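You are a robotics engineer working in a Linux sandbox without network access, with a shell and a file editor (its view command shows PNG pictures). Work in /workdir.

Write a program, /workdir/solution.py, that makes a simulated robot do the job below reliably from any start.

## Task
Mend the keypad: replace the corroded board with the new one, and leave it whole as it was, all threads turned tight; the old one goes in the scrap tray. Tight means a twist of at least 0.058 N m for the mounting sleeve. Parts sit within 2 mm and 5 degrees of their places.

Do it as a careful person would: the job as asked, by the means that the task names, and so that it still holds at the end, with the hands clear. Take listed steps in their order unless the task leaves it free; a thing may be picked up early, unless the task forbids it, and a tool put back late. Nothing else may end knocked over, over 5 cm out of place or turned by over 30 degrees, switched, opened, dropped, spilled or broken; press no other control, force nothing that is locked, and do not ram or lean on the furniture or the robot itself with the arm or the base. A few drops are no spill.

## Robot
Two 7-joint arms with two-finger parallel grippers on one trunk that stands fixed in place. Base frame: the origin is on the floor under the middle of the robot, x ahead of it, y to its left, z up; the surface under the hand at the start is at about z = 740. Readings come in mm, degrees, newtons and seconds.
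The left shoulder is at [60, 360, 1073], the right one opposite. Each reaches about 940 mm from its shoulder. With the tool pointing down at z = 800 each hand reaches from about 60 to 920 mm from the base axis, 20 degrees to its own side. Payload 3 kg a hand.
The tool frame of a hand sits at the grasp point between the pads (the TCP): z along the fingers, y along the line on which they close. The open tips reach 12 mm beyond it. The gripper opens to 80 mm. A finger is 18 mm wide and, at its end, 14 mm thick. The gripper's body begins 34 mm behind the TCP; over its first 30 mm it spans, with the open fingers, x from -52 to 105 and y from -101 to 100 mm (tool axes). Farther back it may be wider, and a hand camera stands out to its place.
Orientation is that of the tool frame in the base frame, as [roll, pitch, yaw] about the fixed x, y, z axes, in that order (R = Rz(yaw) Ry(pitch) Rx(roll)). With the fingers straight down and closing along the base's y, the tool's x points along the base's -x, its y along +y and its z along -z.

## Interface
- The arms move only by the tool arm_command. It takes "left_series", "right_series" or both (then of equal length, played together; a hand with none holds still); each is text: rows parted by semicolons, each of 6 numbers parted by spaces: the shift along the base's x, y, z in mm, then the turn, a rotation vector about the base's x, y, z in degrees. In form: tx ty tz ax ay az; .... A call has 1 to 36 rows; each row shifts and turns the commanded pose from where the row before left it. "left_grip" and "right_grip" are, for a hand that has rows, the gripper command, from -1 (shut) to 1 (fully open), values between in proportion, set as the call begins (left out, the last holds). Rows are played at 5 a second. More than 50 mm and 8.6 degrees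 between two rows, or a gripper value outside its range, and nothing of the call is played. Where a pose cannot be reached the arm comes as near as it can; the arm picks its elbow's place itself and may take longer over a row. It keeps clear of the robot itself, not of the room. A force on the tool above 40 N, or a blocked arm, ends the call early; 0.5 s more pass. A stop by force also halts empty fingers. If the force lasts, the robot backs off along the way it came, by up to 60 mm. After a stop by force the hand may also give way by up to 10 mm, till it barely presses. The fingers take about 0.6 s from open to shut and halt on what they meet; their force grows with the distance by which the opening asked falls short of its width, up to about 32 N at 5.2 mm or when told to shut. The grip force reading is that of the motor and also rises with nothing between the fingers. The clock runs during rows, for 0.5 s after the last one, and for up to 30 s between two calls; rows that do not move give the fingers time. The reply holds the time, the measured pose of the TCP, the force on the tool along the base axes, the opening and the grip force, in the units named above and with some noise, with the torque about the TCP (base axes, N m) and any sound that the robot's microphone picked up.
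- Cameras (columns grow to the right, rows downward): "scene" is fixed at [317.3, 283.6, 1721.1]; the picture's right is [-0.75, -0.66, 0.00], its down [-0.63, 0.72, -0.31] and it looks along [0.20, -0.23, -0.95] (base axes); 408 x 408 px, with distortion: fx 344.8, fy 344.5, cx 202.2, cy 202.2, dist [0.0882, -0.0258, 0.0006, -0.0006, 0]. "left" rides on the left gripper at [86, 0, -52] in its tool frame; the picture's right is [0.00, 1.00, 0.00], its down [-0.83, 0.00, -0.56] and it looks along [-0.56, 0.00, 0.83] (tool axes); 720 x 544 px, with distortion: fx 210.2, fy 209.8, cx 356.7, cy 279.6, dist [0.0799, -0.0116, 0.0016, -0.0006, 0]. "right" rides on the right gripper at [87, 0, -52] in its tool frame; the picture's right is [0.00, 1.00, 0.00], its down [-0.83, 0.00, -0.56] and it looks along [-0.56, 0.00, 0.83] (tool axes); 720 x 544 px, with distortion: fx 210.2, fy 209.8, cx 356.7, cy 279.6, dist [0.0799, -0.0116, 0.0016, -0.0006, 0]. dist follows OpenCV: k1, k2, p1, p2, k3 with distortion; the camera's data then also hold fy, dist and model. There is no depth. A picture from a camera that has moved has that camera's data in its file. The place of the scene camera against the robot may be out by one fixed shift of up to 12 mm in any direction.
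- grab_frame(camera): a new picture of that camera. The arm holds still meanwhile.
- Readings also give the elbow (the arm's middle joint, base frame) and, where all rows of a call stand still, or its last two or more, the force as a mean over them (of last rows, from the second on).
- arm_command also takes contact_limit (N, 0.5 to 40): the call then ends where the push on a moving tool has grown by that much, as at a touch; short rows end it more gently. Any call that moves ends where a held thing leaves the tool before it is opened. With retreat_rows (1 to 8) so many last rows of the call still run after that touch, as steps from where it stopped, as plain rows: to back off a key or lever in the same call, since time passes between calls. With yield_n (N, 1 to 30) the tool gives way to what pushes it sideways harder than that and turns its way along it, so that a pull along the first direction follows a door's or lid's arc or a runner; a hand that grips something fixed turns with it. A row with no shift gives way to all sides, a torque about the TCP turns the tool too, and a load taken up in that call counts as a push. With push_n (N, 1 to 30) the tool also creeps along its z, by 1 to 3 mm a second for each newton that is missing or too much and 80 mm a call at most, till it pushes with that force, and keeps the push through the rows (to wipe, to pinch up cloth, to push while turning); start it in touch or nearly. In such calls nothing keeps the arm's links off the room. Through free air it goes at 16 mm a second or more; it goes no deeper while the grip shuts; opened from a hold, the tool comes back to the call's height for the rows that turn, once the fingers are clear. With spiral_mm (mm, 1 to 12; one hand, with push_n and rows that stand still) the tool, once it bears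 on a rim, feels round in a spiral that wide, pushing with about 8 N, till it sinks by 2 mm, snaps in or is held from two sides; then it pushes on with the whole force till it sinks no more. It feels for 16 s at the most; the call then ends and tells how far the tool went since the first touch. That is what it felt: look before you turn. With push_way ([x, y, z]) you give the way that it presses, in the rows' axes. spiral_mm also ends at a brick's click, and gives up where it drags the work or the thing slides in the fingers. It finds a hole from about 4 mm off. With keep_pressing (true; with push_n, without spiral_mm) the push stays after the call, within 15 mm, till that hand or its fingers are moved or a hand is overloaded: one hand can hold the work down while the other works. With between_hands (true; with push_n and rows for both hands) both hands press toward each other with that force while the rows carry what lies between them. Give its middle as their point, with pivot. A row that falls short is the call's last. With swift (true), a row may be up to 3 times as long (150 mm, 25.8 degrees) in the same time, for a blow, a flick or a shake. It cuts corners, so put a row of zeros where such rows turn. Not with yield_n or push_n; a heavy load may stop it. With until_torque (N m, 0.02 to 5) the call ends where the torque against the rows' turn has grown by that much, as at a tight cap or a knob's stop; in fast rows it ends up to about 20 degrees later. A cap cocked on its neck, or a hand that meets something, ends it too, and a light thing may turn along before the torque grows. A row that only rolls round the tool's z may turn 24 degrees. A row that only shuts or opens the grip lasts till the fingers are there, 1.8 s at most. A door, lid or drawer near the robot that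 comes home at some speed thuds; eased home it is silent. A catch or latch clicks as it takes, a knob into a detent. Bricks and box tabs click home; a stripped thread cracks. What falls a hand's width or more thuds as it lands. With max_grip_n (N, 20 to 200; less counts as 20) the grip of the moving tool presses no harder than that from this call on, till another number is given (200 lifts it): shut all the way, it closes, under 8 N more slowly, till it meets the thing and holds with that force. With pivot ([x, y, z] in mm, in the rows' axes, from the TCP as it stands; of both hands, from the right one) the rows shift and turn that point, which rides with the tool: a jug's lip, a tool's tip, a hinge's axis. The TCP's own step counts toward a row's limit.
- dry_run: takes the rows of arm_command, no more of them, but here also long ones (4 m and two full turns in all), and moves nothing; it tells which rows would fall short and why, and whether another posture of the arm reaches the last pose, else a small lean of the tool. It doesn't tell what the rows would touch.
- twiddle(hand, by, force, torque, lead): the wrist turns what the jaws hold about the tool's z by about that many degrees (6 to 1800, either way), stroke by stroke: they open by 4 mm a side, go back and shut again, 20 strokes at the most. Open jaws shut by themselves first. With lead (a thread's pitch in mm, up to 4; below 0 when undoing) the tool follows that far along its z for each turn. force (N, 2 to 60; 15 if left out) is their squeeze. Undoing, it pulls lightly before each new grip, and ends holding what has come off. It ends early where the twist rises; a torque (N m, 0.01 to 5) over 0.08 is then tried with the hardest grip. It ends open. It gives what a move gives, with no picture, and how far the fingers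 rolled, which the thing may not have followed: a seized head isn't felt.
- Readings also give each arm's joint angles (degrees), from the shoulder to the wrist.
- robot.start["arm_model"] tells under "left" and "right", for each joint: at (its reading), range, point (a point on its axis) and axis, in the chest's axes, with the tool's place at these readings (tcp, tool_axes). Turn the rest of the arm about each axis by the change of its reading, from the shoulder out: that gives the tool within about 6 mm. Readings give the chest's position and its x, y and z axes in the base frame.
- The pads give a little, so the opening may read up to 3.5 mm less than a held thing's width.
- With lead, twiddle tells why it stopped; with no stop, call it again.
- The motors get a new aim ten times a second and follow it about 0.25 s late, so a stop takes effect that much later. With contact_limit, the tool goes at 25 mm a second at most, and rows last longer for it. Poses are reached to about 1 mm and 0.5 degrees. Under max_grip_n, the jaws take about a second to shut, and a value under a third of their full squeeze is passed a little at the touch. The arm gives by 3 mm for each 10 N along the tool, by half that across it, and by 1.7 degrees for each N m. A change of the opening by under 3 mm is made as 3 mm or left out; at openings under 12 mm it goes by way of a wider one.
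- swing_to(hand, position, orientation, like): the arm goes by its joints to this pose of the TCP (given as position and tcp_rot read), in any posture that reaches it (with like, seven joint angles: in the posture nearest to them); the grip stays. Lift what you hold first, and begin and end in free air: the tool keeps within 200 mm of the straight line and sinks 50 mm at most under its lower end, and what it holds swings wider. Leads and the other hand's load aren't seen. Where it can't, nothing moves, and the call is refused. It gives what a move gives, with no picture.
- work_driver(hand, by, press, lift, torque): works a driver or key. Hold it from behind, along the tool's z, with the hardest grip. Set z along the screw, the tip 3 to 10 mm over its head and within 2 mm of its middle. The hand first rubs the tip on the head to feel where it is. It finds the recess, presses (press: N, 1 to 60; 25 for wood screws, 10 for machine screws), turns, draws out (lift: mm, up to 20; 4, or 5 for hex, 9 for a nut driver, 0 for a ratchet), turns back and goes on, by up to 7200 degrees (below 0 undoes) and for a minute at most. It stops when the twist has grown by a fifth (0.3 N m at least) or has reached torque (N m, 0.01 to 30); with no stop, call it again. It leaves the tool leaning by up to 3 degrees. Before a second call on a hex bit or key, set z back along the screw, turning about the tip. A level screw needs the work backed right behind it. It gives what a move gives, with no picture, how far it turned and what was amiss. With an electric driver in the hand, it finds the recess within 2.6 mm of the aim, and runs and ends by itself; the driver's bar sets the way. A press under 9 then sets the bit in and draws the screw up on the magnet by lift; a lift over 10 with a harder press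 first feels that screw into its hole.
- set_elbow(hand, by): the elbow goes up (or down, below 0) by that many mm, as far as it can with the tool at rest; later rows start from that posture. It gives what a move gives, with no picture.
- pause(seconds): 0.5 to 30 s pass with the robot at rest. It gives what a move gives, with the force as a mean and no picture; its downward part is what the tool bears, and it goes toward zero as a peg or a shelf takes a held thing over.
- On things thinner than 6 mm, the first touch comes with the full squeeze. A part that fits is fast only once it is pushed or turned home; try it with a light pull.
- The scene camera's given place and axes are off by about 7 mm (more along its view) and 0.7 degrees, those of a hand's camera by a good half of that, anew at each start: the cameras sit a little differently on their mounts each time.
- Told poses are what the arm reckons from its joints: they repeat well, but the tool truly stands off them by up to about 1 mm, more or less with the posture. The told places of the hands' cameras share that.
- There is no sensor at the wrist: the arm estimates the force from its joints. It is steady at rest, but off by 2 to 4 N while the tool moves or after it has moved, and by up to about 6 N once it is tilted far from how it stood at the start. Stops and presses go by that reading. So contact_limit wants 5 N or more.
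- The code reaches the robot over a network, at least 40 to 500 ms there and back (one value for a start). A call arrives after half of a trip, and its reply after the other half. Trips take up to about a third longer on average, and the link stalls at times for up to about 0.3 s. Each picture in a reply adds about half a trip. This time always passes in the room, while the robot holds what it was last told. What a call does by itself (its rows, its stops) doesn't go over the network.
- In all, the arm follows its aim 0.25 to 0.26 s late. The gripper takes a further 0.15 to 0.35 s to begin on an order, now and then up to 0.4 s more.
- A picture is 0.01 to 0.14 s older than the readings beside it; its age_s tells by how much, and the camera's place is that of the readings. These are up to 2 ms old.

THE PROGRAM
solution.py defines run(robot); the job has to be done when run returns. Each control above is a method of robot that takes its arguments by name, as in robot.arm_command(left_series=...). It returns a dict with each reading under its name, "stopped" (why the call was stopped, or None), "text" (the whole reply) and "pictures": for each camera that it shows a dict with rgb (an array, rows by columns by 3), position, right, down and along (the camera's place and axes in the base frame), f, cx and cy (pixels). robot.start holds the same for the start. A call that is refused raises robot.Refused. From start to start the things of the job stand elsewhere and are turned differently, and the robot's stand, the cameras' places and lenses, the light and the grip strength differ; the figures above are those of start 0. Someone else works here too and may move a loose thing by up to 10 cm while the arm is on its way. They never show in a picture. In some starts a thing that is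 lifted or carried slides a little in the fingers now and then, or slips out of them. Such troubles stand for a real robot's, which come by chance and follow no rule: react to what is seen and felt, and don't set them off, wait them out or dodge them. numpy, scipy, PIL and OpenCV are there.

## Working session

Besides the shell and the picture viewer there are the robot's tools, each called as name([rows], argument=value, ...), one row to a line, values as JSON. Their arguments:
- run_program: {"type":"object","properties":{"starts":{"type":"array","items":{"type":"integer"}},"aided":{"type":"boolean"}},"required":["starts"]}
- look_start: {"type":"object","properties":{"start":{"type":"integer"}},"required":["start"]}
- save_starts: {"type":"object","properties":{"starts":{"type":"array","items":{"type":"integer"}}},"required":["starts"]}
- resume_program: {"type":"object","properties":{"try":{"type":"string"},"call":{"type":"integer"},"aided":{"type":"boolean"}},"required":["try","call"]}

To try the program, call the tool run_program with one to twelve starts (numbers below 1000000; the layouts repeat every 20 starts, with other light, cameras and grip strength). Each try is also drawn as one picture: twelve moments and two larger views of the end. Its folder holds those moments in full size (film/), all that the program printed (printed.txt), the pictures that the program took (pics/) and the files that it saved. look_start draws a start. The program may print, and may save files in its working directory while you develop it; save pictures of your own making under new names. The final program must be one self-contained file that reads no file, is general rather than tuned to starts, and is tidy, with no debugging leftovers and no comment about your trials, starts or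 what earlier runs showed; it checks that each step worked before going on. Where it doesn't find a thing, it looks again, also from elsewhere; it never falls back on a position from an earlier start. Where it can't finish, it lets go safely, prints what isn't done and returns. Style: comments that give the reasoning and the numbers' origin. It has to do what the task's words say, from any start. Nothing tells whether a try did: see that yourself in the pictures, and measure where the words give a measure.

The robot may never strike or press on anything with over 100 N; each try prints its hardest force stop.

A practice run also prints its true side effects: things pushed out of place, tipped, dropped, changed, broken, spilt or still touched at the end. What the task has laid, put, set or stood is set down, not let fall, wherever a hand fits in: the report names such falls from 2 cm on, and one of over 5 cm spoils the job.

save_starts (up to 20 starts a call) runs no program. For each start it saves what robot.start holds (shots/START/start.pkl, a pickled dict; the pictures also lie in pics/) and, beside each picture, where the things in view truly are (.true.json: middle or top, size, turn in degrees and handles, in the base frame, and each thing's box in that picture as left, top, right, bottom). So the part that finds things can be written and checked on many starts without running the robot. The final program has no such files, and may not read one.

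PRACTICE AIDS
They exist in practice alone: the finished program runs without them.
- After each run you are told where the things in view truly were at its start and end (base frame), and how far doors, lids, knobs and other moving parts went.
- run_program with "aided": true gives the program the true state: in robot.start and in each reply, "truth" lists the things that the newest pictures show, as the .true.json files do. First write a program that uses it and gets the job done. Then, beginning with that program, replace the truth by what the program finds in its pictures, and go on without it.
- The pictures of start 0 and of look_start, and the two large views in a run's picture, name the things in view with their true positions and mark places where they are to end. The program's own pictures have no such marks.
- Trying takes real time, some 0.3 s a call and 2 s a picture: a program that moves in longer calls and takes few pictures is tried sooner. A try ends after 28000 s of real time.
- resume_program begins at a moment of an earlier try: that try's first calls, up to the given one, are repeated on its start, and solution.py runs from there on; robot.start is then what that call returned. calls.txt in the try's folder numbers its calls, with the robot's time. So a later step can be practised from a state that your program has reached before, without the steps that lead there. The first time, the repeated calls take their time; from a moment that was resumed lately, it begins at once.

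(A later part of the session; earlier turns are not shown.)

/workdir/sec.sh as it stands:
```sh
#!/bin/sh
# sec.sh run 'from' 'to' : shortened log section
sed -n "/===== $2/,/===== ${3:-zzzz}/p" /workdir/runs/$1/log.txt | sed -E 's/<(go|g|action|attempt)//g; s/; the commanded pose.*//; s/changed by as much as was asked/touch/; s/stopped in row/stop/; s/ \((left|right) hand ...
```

run_program(starts=[7,8,9,10,11,12,5,6], aided=true)

```text
start 7: the program ran to its end; ended at 1327 s after 547 calls; force stops 0; side effects: none; picture: runs/031_start7/film.png
truly, at the start (base frame, mm): new board middle [637.0, -338.0, 746.0], turned 18.0 degrees; panel back plate middle [545.0, 0.0, 776.0], turned -90.0 degrees; mounting sleeve middle [545.0, 112.0, 784.0], turned -90.0 degrees; mounting sleeve middle [545.0, -132.0, 784.0], turned -90.0 degrees; scrap tray top [535.0, 290.0, 743.0], turned -90.0 degrees; keypad leaflet middle [780.0, 119.0, 873.0], turned -75.0 degrees; scrap tray middle [535.0, 290.0, 754.0], turned -90.0 degrees; returned keypad panel middle [545.0, 0.0, 766.0], turned -90.0 degrees; spares rest middle [515.0, -265.0, 746.0], turned -90.0 degrees
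truly, at the end (base frame, mm): panel back plate middle [545.0, 0.0, 776.0], turned -90.0 degrees; mounting sleeve middle [545.0, 112.0, 784.0], turned -107.0 degrees; mounting sleeve middle [545.0, -132.0, 784.0], turned -123.0 degrees; corroded board middle [533.0, 291.0, 750.0], turned -90.0 degrees; scrap tray top [535.0, 290.0, 743.0], turned -90.0 degrees; scrap tray middle [535.0, 290.0, 754.0], turned -90.0 degrees; spares rest middle [515.0, -265.0, 746.0], turned -90.0 degrees; returned keypad panel middle [545.0, 0.0, 766.0], turned -90.0 degrees
DROP right sleeve
right sleeve: dropped
DROP left sleeve
left sleeve: dropped
DROP retainer
retainer: dropped
DROP retainer
retainer: dropped
DROP back plate
back plate: dropped
DROP right sleeve
right sleeve: dropped
right sleeve: it spins without taking the thread, so it goes on by its other end
The keypad is mended.

start 8: the program ran to its end; ended at 611 s after 234 calls; force stops 0; side effects: none; picture: runs/031_start8/film.png
truly, at the start (base frame, mm): new board middle [404.0, -270.0, 746.0], turned -127.0 degrees; panel back plate middle [545.0, 0.0, 776.0], turned -90.0 degrees; mounting sleeve middle [545.0, 112.0, 784.0], turned -90.0 degrees; mounting sleeve middle [545.0, -132.0, 784.0], turned -90.0 degrees; scrap tray top [535.0, 290.0, 743.0], turned -90.0 degrees; scrap tray middle [535.0, 290.0, 754.0], turned -90.0 degrees; spares rest middle [515.0, -265.0, 746.0], turned -90.0 degrees; returned keypad panel middle [545.0, 0.0, 766.0], turned -90.0 degrees; keypad leaflet middle [762.0, -107.0, 873.0], turned -76.0 degrees
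truly, at the end (base frame, mm): new board middle [404.0, -270.0, 746.0], turned -127.0 degrees; panel back plate middle [431.0, 76.0, 748.0], turned -90.0 degrees; board retainer middle [357.0, 2.0, 745.0], turned -90.0 degrees; mounting sleeve middle [359.0, 161.0, 755.0], turned -90.0 degrees; mounting sleeve middle [360.0, 89.0, 755.0], turned 30.0 degrees; corroded board middle [541.0, 67.0, 781.0], turned -90.0 degrees; scrap tray top [535.0, 290.0, 743.0], turned -90.0 degrees; scrap tray middle [535.0, 290.0, 754.0], turned -90.0 degrees; spares rest middle [515.0, -265.0, 746.0], turned -90.0 degrees; returned keypad panel middle [544.0, 0.0, 766.0], turned -90.0 degrees
DROP right sleeve
right sleeve: dropped
DROP corroded board
corroded board: dropped
corroded board: the hand was stopped on its way
corroded board: the hand was stopped on its way
corroded board: the hand was stopped on its way
corroded board: the hand was stopped on its way
corroded board: the hand was stopped on its way
corroded board: the hand was stopped on its way
corroded board: the hand was stopped on its way
Stopped: the corroded board keeps going wrong. Not done: put the corroded board in the scrap tray; put in the new board; put back the retainer; put back the back plate; screw the left sleeve tight; screw the right sleeve tight

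start 9: the program ran to its end; ended at 1781 s after 680 calls; force stops 0; side effects: none; picture: runs/031_start9/film.png
truly, at the start (base frame, mm): new board middle [495.0, -77.0, 749.0], turned -65.0 degrees; panel back plate middle [595.0, 150.0, 776.0], turned -90.0 degrees; mounting sleeve middle [595.0, 262.0, 784.0], turned -90.0 degrees; mounting sleeve middle [595.0, 18.0, 784.0], turned -90.0 degrees; scrap tray top [585.0, 440.0, 743.0], turned -90.0 degrees; spares rest middle [576.0, -100.0, 746.0], turned -120.0 degrees; scrap tray middle [585.0, 440.0, 754.0], turned -90.0 degrees; returned keypad panel middle [595.0, 150.0, 766.0], turned -90.0 degrees; keypad leaflet middle [795.0, 153.0, 873.0], turned -92.0 degrees
truly, at the end (base frame, mm): panel back plate middle [595.0, 149.0, 776.0], turned -90.0 degrees; mounting sleeve middle [595.0, 262.0, 784.0], turned 54.0 degrees; mounting sleeve middle [595.0, 18.0, 784.0], turned -167.0 degrees; corroded board middle [583.0, 439.0, 750.0], turned -90.0 degrees; scrap tray top [585.0, 440.0, 743.0], turned -90.0 degrees; scrap tray middle [585.0, 440.0, 754.0], turned -90.0 degrees; spares rest middle [577.0, -100.0, 746.0], turned -119.0 degrees; returned keypad panel middle [595.0, 150.0, 766.0], turned -90.0 degrees
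DROP left sleeve
left sleeve: dropped
DROP back plate
back plate: dropped
DROP new board
new board: dropped
DROP retainer
retainer: dropped
DROP left sleeve
left sleeve: dropped
left sleeve: it spins without taking the thread, so it goes on by its other end
left sleeve: it does not lie where it should
left sleeve: it is not where it was
left sleeve: it is not where it was
left sleeve: it spins without taking the thread, so it goes on by its other end
DROP right sleeve
right sleeve: dropped
The keypad is mended.

start 10: the program ran to its end; ended at 453 s after 173 calls; force stops 0; side effects: none; picture: runs/031_start10/film.png
truly, at the start (base frame, mm): new board middle [447.0, -270.0, 755.0], turned 123.0 degrees; panel back plate middle [495.0, 0.0, 776.0], turned -90.0 degrees; mounting sleeve middle [495.0, 112.0, 784.0], turned -90.0 degrees; mounting sleeve middle [495.0, -132.0, 784.0], turned -90.0 degrees; scrap tray top [485.0, 290.0, 743.0], turned -90.0 degrees; spares rest middle [406.0, -291.0, 746.0], turned -63.0 degrees; scrap tray middle [485.0, 290.0, 754.0], turned -90.0 degrees; keypad leaflet middle [711.0, -96.0, 873.0], turned -104.0 degrees; returned keypad panel middle [495.0, 0.0, 766.0], turned -90.0 degrees
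truly, at the end (base frame, mm): 
DROP right sleeve
right sleeve: dropped
DROP left sleeve
left sleeve: dropped
left sleeve: it is not where it was
left sleeve: it is not where it was
left sleeve: it is not where it was
left sleeve: it is not where it was
left sleeve: it is not where it was
left sleeve: it is not where it was
left sleeve: it is not where it was
Stopped: the left sleeve keeps going wrong. Not done: take off the left sleeve; take off the back plate; take out the retainer; put the corroded board in the scrap tray; put in the new board; put back the retainer; put back the back plate; screw the left sleeve tight; screw the right sleeve tight

start 11: the program ran to its end; ended at 1026 s after 451 calls; force stops 0; side effects: none; picture: runs/031_start11/film.png
truly, at the start (base frame, mm): new board middle [662.0, -145.0, 746.0], turned 70.0 degrees; panel back plate middle [595.0, 150.0, 776.0], turned -90.0 degrees; mounting sleeve middle [595.0, 262.0, 784.0], turned -90.0 degrees; mounting sleeve middle [595.0, 18.0, 784.0], turned -90.0 degrees; scrap tray top [585.0, 440.0, 743.0], turned -90.0 degrees; spares rest middle [565.0, -115.0, 746.0], turned -90.0 degrees; returned keypad panel middle [595.0, 150.0, 766.0], turned -90.0 degrees; scrap tray middle [585.0, 440.0, 754.0], turned -90.0 degrees; keypad leaflet middle [778.0, 241.0, 873.0], turned -95.0 degrees
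truly, at the end (base frame, mm): panel back plate middle [595.0, 150.0, 776.0], turned -90.0 degrees; mounting sleeve middle [595.0, 262.0, 784.0], turned -108.0 degrees; mounting sleeve middle [595.0, 18.0, 784.0], turned -48.0 degrees; corroded board middle [583.0, 440.0, 750.0], turned -90.0 degrees; scrap tray top [585.0, 440.0, 743.0], turned -90.0 degrees; scrap tray middle [585.0, 440.0, 754.0], turned -90.0 degrees; spares rest middle [565.0, -115.0, 746.0], turned -90.0 degrees; returned keypad panel middle [595.0, 150.0, 766.0], turned -90.0 degrees; keypad leaflet middle [778.0, 241.0, 873.0], turned -95.0 degrees
DROP right sleeve
right sleeve: dropped
DROP new board
new board: dropped
DROP retainer
retainer: dropped
DROP back plate
back plate: dropped
DROP right sleeve
right sleeve: dropped
right sleeve: it is not where it was
The keypad is mended.

start 12: the program ran to its end; ended at 1021 s after 466 calls; force stops 1, the hardest at 40 N; side effects: none; picture: runs/031_start12/film.png
truly, at the start (base frame, mm): new board middle [660.0, -212.0, 746.0], turned -78.0 degrees; panel back plate middle [545.0, -100.0, 776.0], turned -90.0 degrees; mounting sleeve middle [545.0, 12.0, 784.0], turned -90.0 degrees; mounting sleeve middle [545.0, -232.0, 784.0], turned -90.0 degrees; scrap tray top [535.0, 190.0, 743.0], turned -90.0 degrees; scrap tray middle [535.0, 190.0, 754.0], turned -90.0 degrees; spares rest middle [515.0, -365.0, 746.0], turned -90.0 degrees; returned keypad panel middle [545.0, -100.0, 766.0], turned -90.0 degrees; keypad leaflet middle [827.0, -11.0, 873.0], turned -84.0 degrees
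truly, at the end (base frame, mm): panel back plate middle [545.0, -100.0, 776.0], turned -90.0 degrees; mounting sleeve middle [545.0, 13.0, 784.0], turned -108.0 degrees; mounting sleeve middle [545.0, -231.0, 784.0], turned -106.0 degrees; corroded board middle [534.0, 191.0, 750.0], turned -90.0 degrees; scrap tray top [535.0, 190.0, 743.0], turned -90.0 degrees; scrap tray middle [535.0, 190.0, 754.0], turned -90.0 degrees; spares rest middle [515.0, -365.0, 746.0], turned -90.0 degrees; returned keypad panel middle [545.0, -99.0, 766.0], turned -90.0 degrees
DROP left sleeve
left sleeve: dropped
DROP retainer
retainer: dropped
DROP corroded board
corroded board: dropped
DROP new board
new board: dropped
DROP retainer
retainer: dropped
DROP right sleeve
right sleeve: dropped
The keypad is mended.

start 5: the program ran to its end; ended at 990 s after 451 calls; force stops 0; side effects: none; picture: runs/031_start5/film.png
truly, at the start (base frame, mm): new board middle [641.0, -261.0, 754.0], turned -149.0 degrees; panel back plate middle [645.0, 0.0, 776.0], turned -90.0 degrees; mounting sleeve middle [645.0, 112.0, 784.0], turned -90.0 degrees; mounting sleeve middle [645.0, -132.0, 784.0], turned -90.0 degrees; scrap tray top [635.0, 290.0, 743.0], turned -90.0 degrees; spares rest middle [655.0, -307.0, 746.0], turned -59.0 degrees; scrap tray middle [635.0, 290.0, 754.0], turned -90.0 degrees; returned keypad panel middle [645.0, 0.0, 766.0], turned -90.0 degrees; keypad leaflet middle [858.0, 129.0, 873.0], turned -76.0 degrees
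truly, at the end (base frame, mm): panel back plate middle [645.0, 0.0, 776.0], turned -90.0 degrees; mounting sleeve middle [645.0, 112.0, 784.0], turned 11.0 degrees; mounting sleeve middle [645.0, -132.0, 784.0], turned -168.0 degrees; corroded board middle [634.0, 290.0, 750.0], turned -90.0 degrees; scrap tray top [635.0, 290.0, 743.0], turned -90.0 degrees; scrap tray middle [635.0, 290.0, 754.0], turned -90.0 degrees; spares rest middle [655.0, -307.0, 746.0], turned -59.0 degrees; returned keypad panel middle [645.0, 0.0, 766.0], turned -90.0 degrees; keypad leaflet middle [858.0, 129.0, 873.0], turned -76.0 degrees
DROP left sleeve
left sleeve: dropped
DROP back plate
back plate: dropped
DROP new board
new board: dropped
retainer: it is not where it was
DROP retainer
retainer: dropped
DROP right sleeve
right sleeve: dropped
The keypad is mended.

start 6: the program ran to its end; ended at 1028 s after 488 calls; force stops 0; side effects: none; picture: runs/031_start6/film.png
truly, at the start (base frame, mm): new board middle [648.0, -292.0, 755.0], turned -60.0 degrees; panel back plate middle [595.0, 0.0, 776.0], turned -90.0 degrees; mounting sleeve middle [595.0, 112.0, 784.0], turned -90.0 degrees; mounting sleeve middle [595.0, -132.0, 784.0], turned -90.0 degrees; scrap tray top [585.0, 290.0, 743.0], turned -90.0 degrees; scrap tray middle [585.0, 290.0, 754.0], turned -90.0 degrees; spares rest middle [694.0, -294.0, 746.0], turned -68.0 degrees; returned keypad panel middle [595.0, 0.0, 766.0], turned -90.0 degrees; keypad leaflet middle [817.0, 32.0, 873.0], turned -76.0 degrees
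truly, at the end (base frame, mm): panel back plate middle [595.0, 0.0, 776.0], turned -90.0 degrees; mounting sleeve middle [595.0, 112.0, 784.0], turned -108.0 degrees; mounting sleeve middle [595.0, -132.0, 784.0], turned 12.0 degrees; corroded board middle [585.0, 292.0, 750.0], turned -90.0 degrees; scrap tray top [585.0, 290.0, 743.0], turned -90.0 degrees; scrap tray middle [585.0, 290.0, 754.0], turned -90.0 degrees; spares rest middle [694.0, -294.0, 746.0], turned -68.0 degrees; returned keypad panel middle [595.0, 0.0, 766.0], turned -90.0 degrees
DROP right sleeve
right sleeve: dropped
DROP back plate
back plate: dropped
DROP corroded board
corroded board: dropped
DROP new board
new board: dropped
DROP retainer
retainer: dropped
DROP back plate
back plate: dropped
DROP left sleeve
left sleeve: dropped
DROP right sleeve
right sleeve: dropped
The keypad is mended.
```

```bash
cd /workdir && echo S8; W=330 ./sec.sh 031_start8 'put the corroded' | grep -E '##|stop' | grep -vE 'reserve|track|tray' | head -9; echo S10; W=380 ./sec.sh 031_start10 'take off the left' | grep -E '##' | grep -vE 'reserve|track' | sed -n '3,14p'; echo S12; grep -n -E 'limit|40 N|force' runs/031_start12/log.txt | grep -v -E "contact_limit|twiddle" | cut -c1-330 | head -5
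```

```text
S8
   ## recognise corroded board exp [545.18 -69.25 754.75] y-0.03 t[0. 0.] got [545.63 -70.58 754.67] y-0.27 t[0. 0.] q0.76 T([545.0,-70.0,761.0],0.0,0)
   ## hold corroded board was [  0.05   0.   -14.33] y-0.00 t[0. 0.] now [  0.32  -0.12 -14.02] y0.03 t[ 0.2 -0.1] true-est [-0.6  0.  -0.5] yaw 0 tilt 0
   ## DROPPED corroded board at [-2.87 67.76 56.  ] -> ([542.0,67.0,781.0],0.0,13)
   ## search corroded board 28 in 5s [537.64  43.92 746.86] y14.83 t[ 40.3 -15.6] q0.68 | [555.32  33.64 740.69] y21.75 t[-4.4  0.6] q0.54 | [548.32  45.92 760.37] y0.39 t[ -3.7 -10.8] q0.53 T ([542.0,67.0,781.0],0.0,13)
186 t502 move<travel<approach<fetch l r11 {'contact_limit': 12} [568.2,32.7,816.2] y-65.3 w 24.1 g 0.1 F [-1.4,-0.7,-0.1] J [6,32,-23] ["stop 4: touch
193 t517 move<travel<approach<fetch l r11 {'contact_limit': 12} [569.1,31.6,814.6] y-65.4 w 24.4 g 0.0 F [-1.0,0.1,0.6] J [7,30,-23] ["stop 5: touch
200 t532 move<travel<approach<fetch l r11 {'contact_limit': 12} [568.6,31.6,809.3] y-65.3 w 24.3 g 0.1 F [-1.2,-1.1,-0.2] J [8,29,-24] ["stop 6: touch
207 t549 move<travel<approach<fetch l r11 {'contact_limit': 12} [569.5,31.9,792.5] y-65.3 w 23.5 g 0.1 F [0.1,-1.6,2.9] J [8,28,-24] ["stop 10: touch
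215 t567 move<travel<approach<fetch l r11 {'contact_limit': 12} [569.4,32.3,792.1] y-65.6 w 23.7 g 0.0 F [0.0,-0.7,3.5] J [9,26,-25] ["stop 10: touch
S10
   ## DROPPED left sleeve at [-31.39 120.72  49.65] -> []
   ## search left sleeve 12 in 2s [309.65  90.05 739.38] y59.12 t[-0.7 -1.3] q0.61 | [438.49  -3.46 740.69] y-0.06 t[-1.3 -2. ] q0.48 | [431.47   1.28 752.6 ] y4.11 t[-1.9  2.5] q0.45 T []
   ## search toppled sleeve 36 in 5s [387.76 101.04 738.99] y11.13 t[1.  0.2] q0.82 | [444.42  -1.27 738.93] y100.10 t[ 0.1 -0.4] q0.73 | [385.71 104.4  746.78] y11.86 t[0.1 0. ] q0.73 T []
   ## recognise toppled sleeve exp [387.76 101.04 738.99] y11.13 t[1.  0.2] got None q0.54 T[]
   ## search left sleeve 12 in 1s [309.14  89.63 739.76] y58.64 t[0.7 0.5] q0.96 | [371.26  97.   754.02] y11.78 t[ 4.8 -2.7] q0.48 | [384.12  99.4  739.43] y12.68 t[-0.9 -0.9] q0.46 T []
   ## search toppled sleeve 36 in 4s [387.57 101.29 740.12] y12.54 t[1.  0.2] q0.94 | [443.99  -9.47 736.95] y88.69 t[0.  0.1] q0.90 | [441.64  -0.74 738.67] y103.46 t[ 1.3 -5.2] q0.84 T []
   ## recognise toppled sleeve exp [387.57 101.29 740.12] y12.54 t[1.  0.2] got None q0.52 T[]
   ## search left sleeve 12 in 2s [309.46  89.74 738.53] y57.66 t[0.9 0.4] q0.93 | [440.98   0.11 737.54] y12.91 t[-10.1   2. ] q0.49 | [385.64  99.75 738.45] y10.43 t[-2.  -1.1] q0.46 T []
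   ## search toppled sleeve 36 in 4s [388.66 101.52 738.53] y12.61 t[0.7 0.1] q0.93 | [444.33  -8.06 738.22] y80.70 t[0.3 1.7] q0.80 | [441.68   3.48 750.3 ] y93.54 t[ 0.1 -2.5] q0.73 T []
   ## recognise toppled sleeve exp [388.66 101.52 738.53] y12.61 t[0.7 0.1] got None q0.51 T[]
   ## search left sleeve 12 in 1s [309.22  89.52 739.02] y55.46 t[1.  0.7] q0.87 | [436.85   5.76 740.52] y5.10 t[-9.3  0.6] q0.46 | [429.55   0.19 752.63] y21.82 t[-9.9  1.7] q0.45 T []
   ## search toppled sleeve 36 in 4s [388.42 101.35 739.01] y12.18 t[0.2 0. ] q0.95 | [442.43  -7.87 738.56] y86.12 t[0.5 3.7] q0.71 | [413.14  18.07 777.78] y90.98 t[ 0.  -2.5] q0.68 T []
S12
```

```bash
cd /workdir && echo S9; W=230 ./sec.sh 031_start9 'screw the left' 'screw the right' | grep -E '##|=====|twiddle<screw' | grep -vE 'reserve|track|search' | sed -E "s/\{'hand.*\} \[/[/; s/F \[[^]]*\] J \[[^]]*\]//; s/## //" | cut -c1-190
```

```text
S9
===== screw the left sleeve tight 350
   recognise left sleeve exp [410.58 310.4  739.74] y1.00 t[0. 0.] got [410.05 310.36 739.9 ] y3.09 t[0. 0.] q0.85 T([409.0,309.0,755.0],120.0,180)
   hold left sleeve was [  0.01   0.   -20.39] y-0.00 t[0. 0.] now [ -1.63  -0.1  -19.34] y0.06 t[ 0.1 -0. ] true-est [ 0.9 -0.5 -0.5] yaw -0 tilt 180
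   DROPPED left sleeve at [-110.37  139.96   44.  ] -> ([483.0,290.0,755.0],122.0,180)
===== screw the left sleeve tight 370
   recognise left sleeve exp [482.65 290.49 740.19] y1.98 t[0.8 0.4] got [483.39 290.93 740.36] y2.23 t[ 0. -0.] q0.92 T([483.0,290.0,755.0],122.0,180)
   hold left sleeve was [  0.04   0.   -20.34] y-0.00 t[0. 0.] now [ -0.77  -0.09 -19.81] y-0.05 t[ 0.4 -0.2] true-est [ 0.2 -0.5 -0.6] yaw 0 tilt 180
   hold left sleeve was [ -0.77  -0.09 -19.81] y-0.05 t[ 0.4 -0.2] now [ -0.57  -0.02 -19.9 ] y-0.02 t[ 0.1 -0.2] true-est [-0.3 -0.1 -0.9] yaw 0 tilt 180
   recognise left sleeve exp [595.73 262.17 773.19] y-0.02 t[ 0. -0.] got [596.97 262.17 769.92] y-1.46 t[ 0. -0.] q0.88 T([596.0,262.0,784.0],120.0,180)
   recognise left sleeve exp [596.97 262.17 769.92] y-1.46 t[ 0. -0.] got [596.48 262.5  769.87] y3.60 t[0. 0.] q0.89 T([596.0,262.0,784.0],120.0,180)
399 t865 twiddle<screw l twiddle [594.1,262.4,792.1] y122.5 w 22.9 g 0.1  ['fingers rolled: 1140.0','strokes: 7']
400 t925 twiddle<screw l twiddle [594.6,262.0,791.4] y122.3 w 22.9 g 0.1  ['fingers rolled: 900.0','strokes: 6']
   recognise left sleeve exp [596.48 262.5  769.89] y122.30 t[0. 0.] got [594.9  263.43 769.86] y119.09 t[0. 0.] q0.89 T([594.0,263.0,784.0],242.0,180)
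   hold left sleeve was [  0.    0.  -20.5] y-0.00 t[0. 0.] now [ -1.02  -0.15 -20.4 ] y-0.06 t[ 0.3 -0.2] true-est [-0.5 -0.7 -0.2] yaw -0 tilt 180
   recognise toppled sleeve exp [415.93 314.29 740.  ] y1.10 t[-1.3 -0. ] got [414.88 314.28 740.09] y1.63 t[0. 0.] q0.89 T([416.0,314.0,747.0],181.0,90)
===== screw the left sleeve tight 447
   recognise left sleeve exp [588.93 216.04 770.1 ] y34.08 t[-0.3  0.3] got [588.84 216.26 770.09] y31.98 t[-0. -0.] q0.95 T([589.0,215.0,784.0],211.0,180)
   hold left sleeve was [  0.07   0.   -21.21] y60.00 t[0. 0.] now [ -0.04  -0.08 -20.89] y60.08 t[ 0.2 -0. ] true-est [ 0.2 -0.4 -0.4] yaw -0 tilt 180
   hold left sleeve was [ -0.04  -0.08 -20.89] y60.08 t[ 0.2 -0. ] now [  0.03  -0.08 -20.86] y60.07 t[-0.1  0. ] true-est [ 0.7 -0.2 -1.1] yaw 0 tilt 180
   recognise left sleeve exp [594.78 262.2  773.13] y60.07 t[0. 0.] got None q0.53 T([595.0,262.0,784.0],240.0,180)
   recognise toppled sleeve exp [618.83 266.72 754.29] y11.05 t[-1.9 -0.4] got None q0.44 T([595.0,262.0,784.0],240.0,180)
   recognise toppled sleeve exp [621.81 267.12 752.88] y13.99 t[8.1 3.3] got None q0.52 T([595.0,262.0,784.0],240.0,180)
===== screw the left sleeve tight 498
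   recognise left sleeve exp [592.44 261.93 772.52] y12.10 t[-0.1  0.1] got [592.52 261.59 772.43] y7.60 t[-0. -0.] q0.83 T([595.0,262.0,784.0],240.0,180)
   hold left sleeve was [  0.    0.  -20.5] y-0.00 t[0. 0.] now [ -1.09  -0.14 -23.08] y-0.02 t[0.3 0. ] true-est [ 0.4 -0.8 -0.8] yaw 0 tilt 179
   hold left sleeve was [ -1.09  -0.14 -23.08] y-0.02 t[0.3 0. ] now [ -0.92  -0.07 -23.3 ] y-0.04 t[ 0.6 -0.1] true-est [ 0.2 -0.7 -0.1] yaw -0 tilt 180
   recognise left sleeve exp [594.96 262.08 773.19] y-0.04 t[ 0. -0.] got [595.49 262.04 769.54] y-1.81 t[ 0. -0.] q0.88 T([595.0,262.0,784.0],60.0,180)
   recognise left sleeve exp [595.49 262.04 769.54] y-1.81 t[ 0. -0.] got [595.65 262.02 769.52] y-1.44 t[0. 0.] q0.88 T([595.0,262.0,784.0],60.0,180)
525 t1255 twiddle<screw l twiddle [593.9,261.9,791.0] y117.3 w 24.1 g 0.0  ['fingers rolled: 1140.0','strokes: 7']
526 t1315 twiddle<screw l twiddle [593.2,261.8,791.1] y116.6 w 22.9 g 0.1  ['fingers rolled: 900.0','strokes: 6']
   recognise left sleeve exp [595.65 262.02 769.89] y116.60 t[0. 0.] got [594.5 261.9 769.9] y115.66 t[ 0. -0.] q0.90 T([594.0,261.0,784.0],177.0,180)
   hold left sleeve was [  0.    0.  -20.5] y-0.00 t[0. 0.] now [ -0.99  -0.1  -21.21] y-0.10 t[ 0.1 -0. ] true-est [-0.2 -0.8 -0.9] yaw -0 tilt 180
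   recognise toppled sleeve exp [414.96 305.21 740.51] y-0.08 t[-0.1 -0. ] got [415.31 305.03 740.56] y-0.10 t[0. 0.] q0.94 T([415.0,305.0,747.0],0.0,90)
===== screw the left sleeve tight 571
   recognise left sleeve exp [588.82 217.71 768.95] y50.92 t[ 1.7 -1. ] got [583.33 217.8  775.  ] y54.01 t[0. 0.] q0.68 T([589.0,217.0,784.0],150.0,0)
   recognise left sleeve exp [583.33 217.8  775.  ] y54.01 t[0. 0.] got [582.73 217.63 774.98] y49.85 t[0. 0.] q0.78 T([589.0,217.0,784.0],150.0,0)
   hold left sleeve was [ -0.53   0.   -20.82] y60.00 t[0. 0.] now [  3.79  -0.01 -24.27] y89.99 t[-1.7  0. ] true-est [ 2.8 -0.5 -1.7] yaw 11 tilt 0
   hold left sleeve was [  3.79  -0.01 -24.27] y89.99 t[-1.7  0. ] now [  5.07  -0.05 -25.16] y90.07 t[-1.1  0. ] true-est [ 0.9 -0.3 -0.7] yaw 11 tilt 2
   recognise left sleeve exp [594.41 262.48 773.14] y90.07 t[0. 0.] got [594.56 262.18 773.12] y108.04 t[-0. -0.] q0.92 T([595.0,262.0,787.0],165.0,0)
   recognise left sleeve exp [594.56 262.18 773.12] y108.04 t[-0. -0.] got [594.34 262.21 773.15] y107.18 t[ 0. -0.] q0.95 T([595.0,262.0,787.0],165.0,0)
600 t1534 twiddle<screw l twiddle [594.5,261.2,791.7] y-154.2 w 24.1 g 0.2  ['fingers rolled: 1082.0','strokes: 8','stopped: the twi
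601 t1546 twiddle<screw l twiddle [594.5,261.4,791.7] y-161.7 w 23.3 g 0.1  ['fingers rolled: 1.0','strokes: 2','stopped: the twis
   recognise left sleeve exp [594.34 262.21 769.84] y-161.70 t[ 0. -0.] got [595.29 262.23 769.9 ] y-157.38 t[-0. -0.] q0.86 T([595.0,262.0,784.0],144.0,0)
===== screw the right sleeve tight 603
```

```bash
cd /workdir && grep -n -E 'stopped in row' runs/031_start12/log.txt | grep -v 'as much as' | cut -c1-330 | head -3; for r in 9 7; do grep -E 'shut<grip<stand_up|feel<lay_down' runs/031_start$r/log.txt | cut -c1-140; done; grep -E ' look .*(stand_up|seek)' runs/031_start10/log.txt | head -9;  sed -n '/DROPPED corroded/,$p' runs/031_start8/log.txt | grep ' look ' | head -3
```

```text
214:169 t432 move<feel<set_down<park r r5 {'contact_limit': 6.0} [356.0, -76.4, 757.7] y89.6 w 20.8 g 43.1 F [0.1, 2.7, -0.4] J [4, 28, -47] ['stopped in row 5 (right hand): passed its limit at 40 N (the readings are from after the stop); the commanded ']
427:336 t665 insert<mount<fit_retainer<go r r5 {'push_n': 6, 'spiral_mm': 3, 'push_way': [0, 0, -1]} [543.4, -144.9, 774.2] y90.1 w 21.0 g 44.1 F [-0.3, 0.0, 1.6] J [-118, 146, -95] ['the right tool went since the first touch: [-0.3, 1.2, 0.1]', 'stopped in row 5 (right hand): it sank and bears again, or is held from two sides; 
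567:450 t911 insert<mount<screw<go r r5 {'push_n': 6, 'spiral_mm': 3, 'push_way': [0, 0, -1]} [544.6, -231.2, 794.0] y-0.2 w 13.8 g 44.1 F [-3.0, 1.8, 1.9] J [-99, 119, -30] ['the right tool went since the first touch: [-1.2, -0.1, -10.4]', 'stopped in row 5 (right hand): it sank and bears again, or is held from two sides; the c
85 t309 shut<grip<stand_up<seek l r1 {'max_grip_n': 200, 'left_grip': -1.0} [433.7, 302.2, 753.6] y-9.2 w 15.2 g 37.9 F [-1.1, 1.0, 3.0] J [
421 t965 move<feel<lay_down<screw l r12 {'contact_limit': 6.0} [409.5, 309.5, 761.1] y-0.3 w 13.7 g 38.0 F [1.6, -0.3, 0.9] J [27, -19, -7] 
436 t995 shut<grip<stand_up<seek l r1 {'max_grip_n': 200, 'left_grip': -1.0} [422.3, 315.2, 753.6] y-178.1 w 15.2 g 38.1 F [1.0, 1.5, 0.3] J
544 t1367 move<feel<lay_down<screw l r12 {'contact_limit': 6.0} [409.5, 308.8, 761.6] y0.0 w 14.1 g 37.7 F [2.6, -0.9, 0.0] J [24, -16, -5] 
560 t1394 shut<grip<stand_up<seek l r1 {'max_grip_n': 200, 'left_grip': -1.0} [407.1, 304.4, 753.7] y0.1 w 15.2 g 38.5 F [0.1, 0.3, 1.2] J [
636 t1604 shut<grip<stand_up<seek r r1 {'max_grip_n': 200, 'right_grip': -1.0} [475.7, 87.7, 754.0] y13.4 w 14.8 g 38.3 F [-1.7, 0.2, 1.1] J
59 t170 shut<grip<stand_up<seek r r1 {'max_grip_n': 200, 'right_grip': -1.0} [510.7, -87.0, 784.2] y-62.2 w 15.0 g 29.3 F [0.6, 1.9, 3.0] J 
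427 t921 shut<grip<stand_up<seek r r1 {'max_grip_n': 200, 'right_grip': -1.0} [426.5, -83.2, 754.1] y1.8 w 15.3 g 29.1 F [-1.4, 2.9, 0.8] J 
492 t1142 move<feel<lay_down<screw r r12 {'contact_limit': 6.0} [359.1, 89.7, 760.8] y0.3 w 13.9 g 28.5 F [-3.2, 0.0, 0.1] J [35, 14, 32] ["
505 t1169 shut<grip<stand_up<seek r r1 {'max_grip_n': 200, 'right_grip': -1.0} [358.4, 85.2, 754.0] y-2.9 w 15.3 g 28.6 F [-2.0, 1.6, 1.9] J
48 look 16 seek<attempt<_attempt<_attempt2 r
50 look 17 seek<attempt<_attempt<_attempt2 r
53 look 18 approach<stand_up<seek<attempt r
66 look 19 seek<stand_up<seek<attempt r
68 look 20 seek<stand_up<seek<attempt r
111 look 30 seek<attempt<_attempt<_attempt2 l
113 look 31 seek<attempt<_attempt<_attempt2 l
116 look 32 approach<stand_up<seek<attempt l
120 look 33 seek<attempt<_attempt<_attempt2 l
178 look 46 seek<attempt<_attempt<_attempt2 l
180 look 47 seek<attempt<_attempt<_attempt2 l
182 look 48 seek<scrap_old_board<go<attempt l
```

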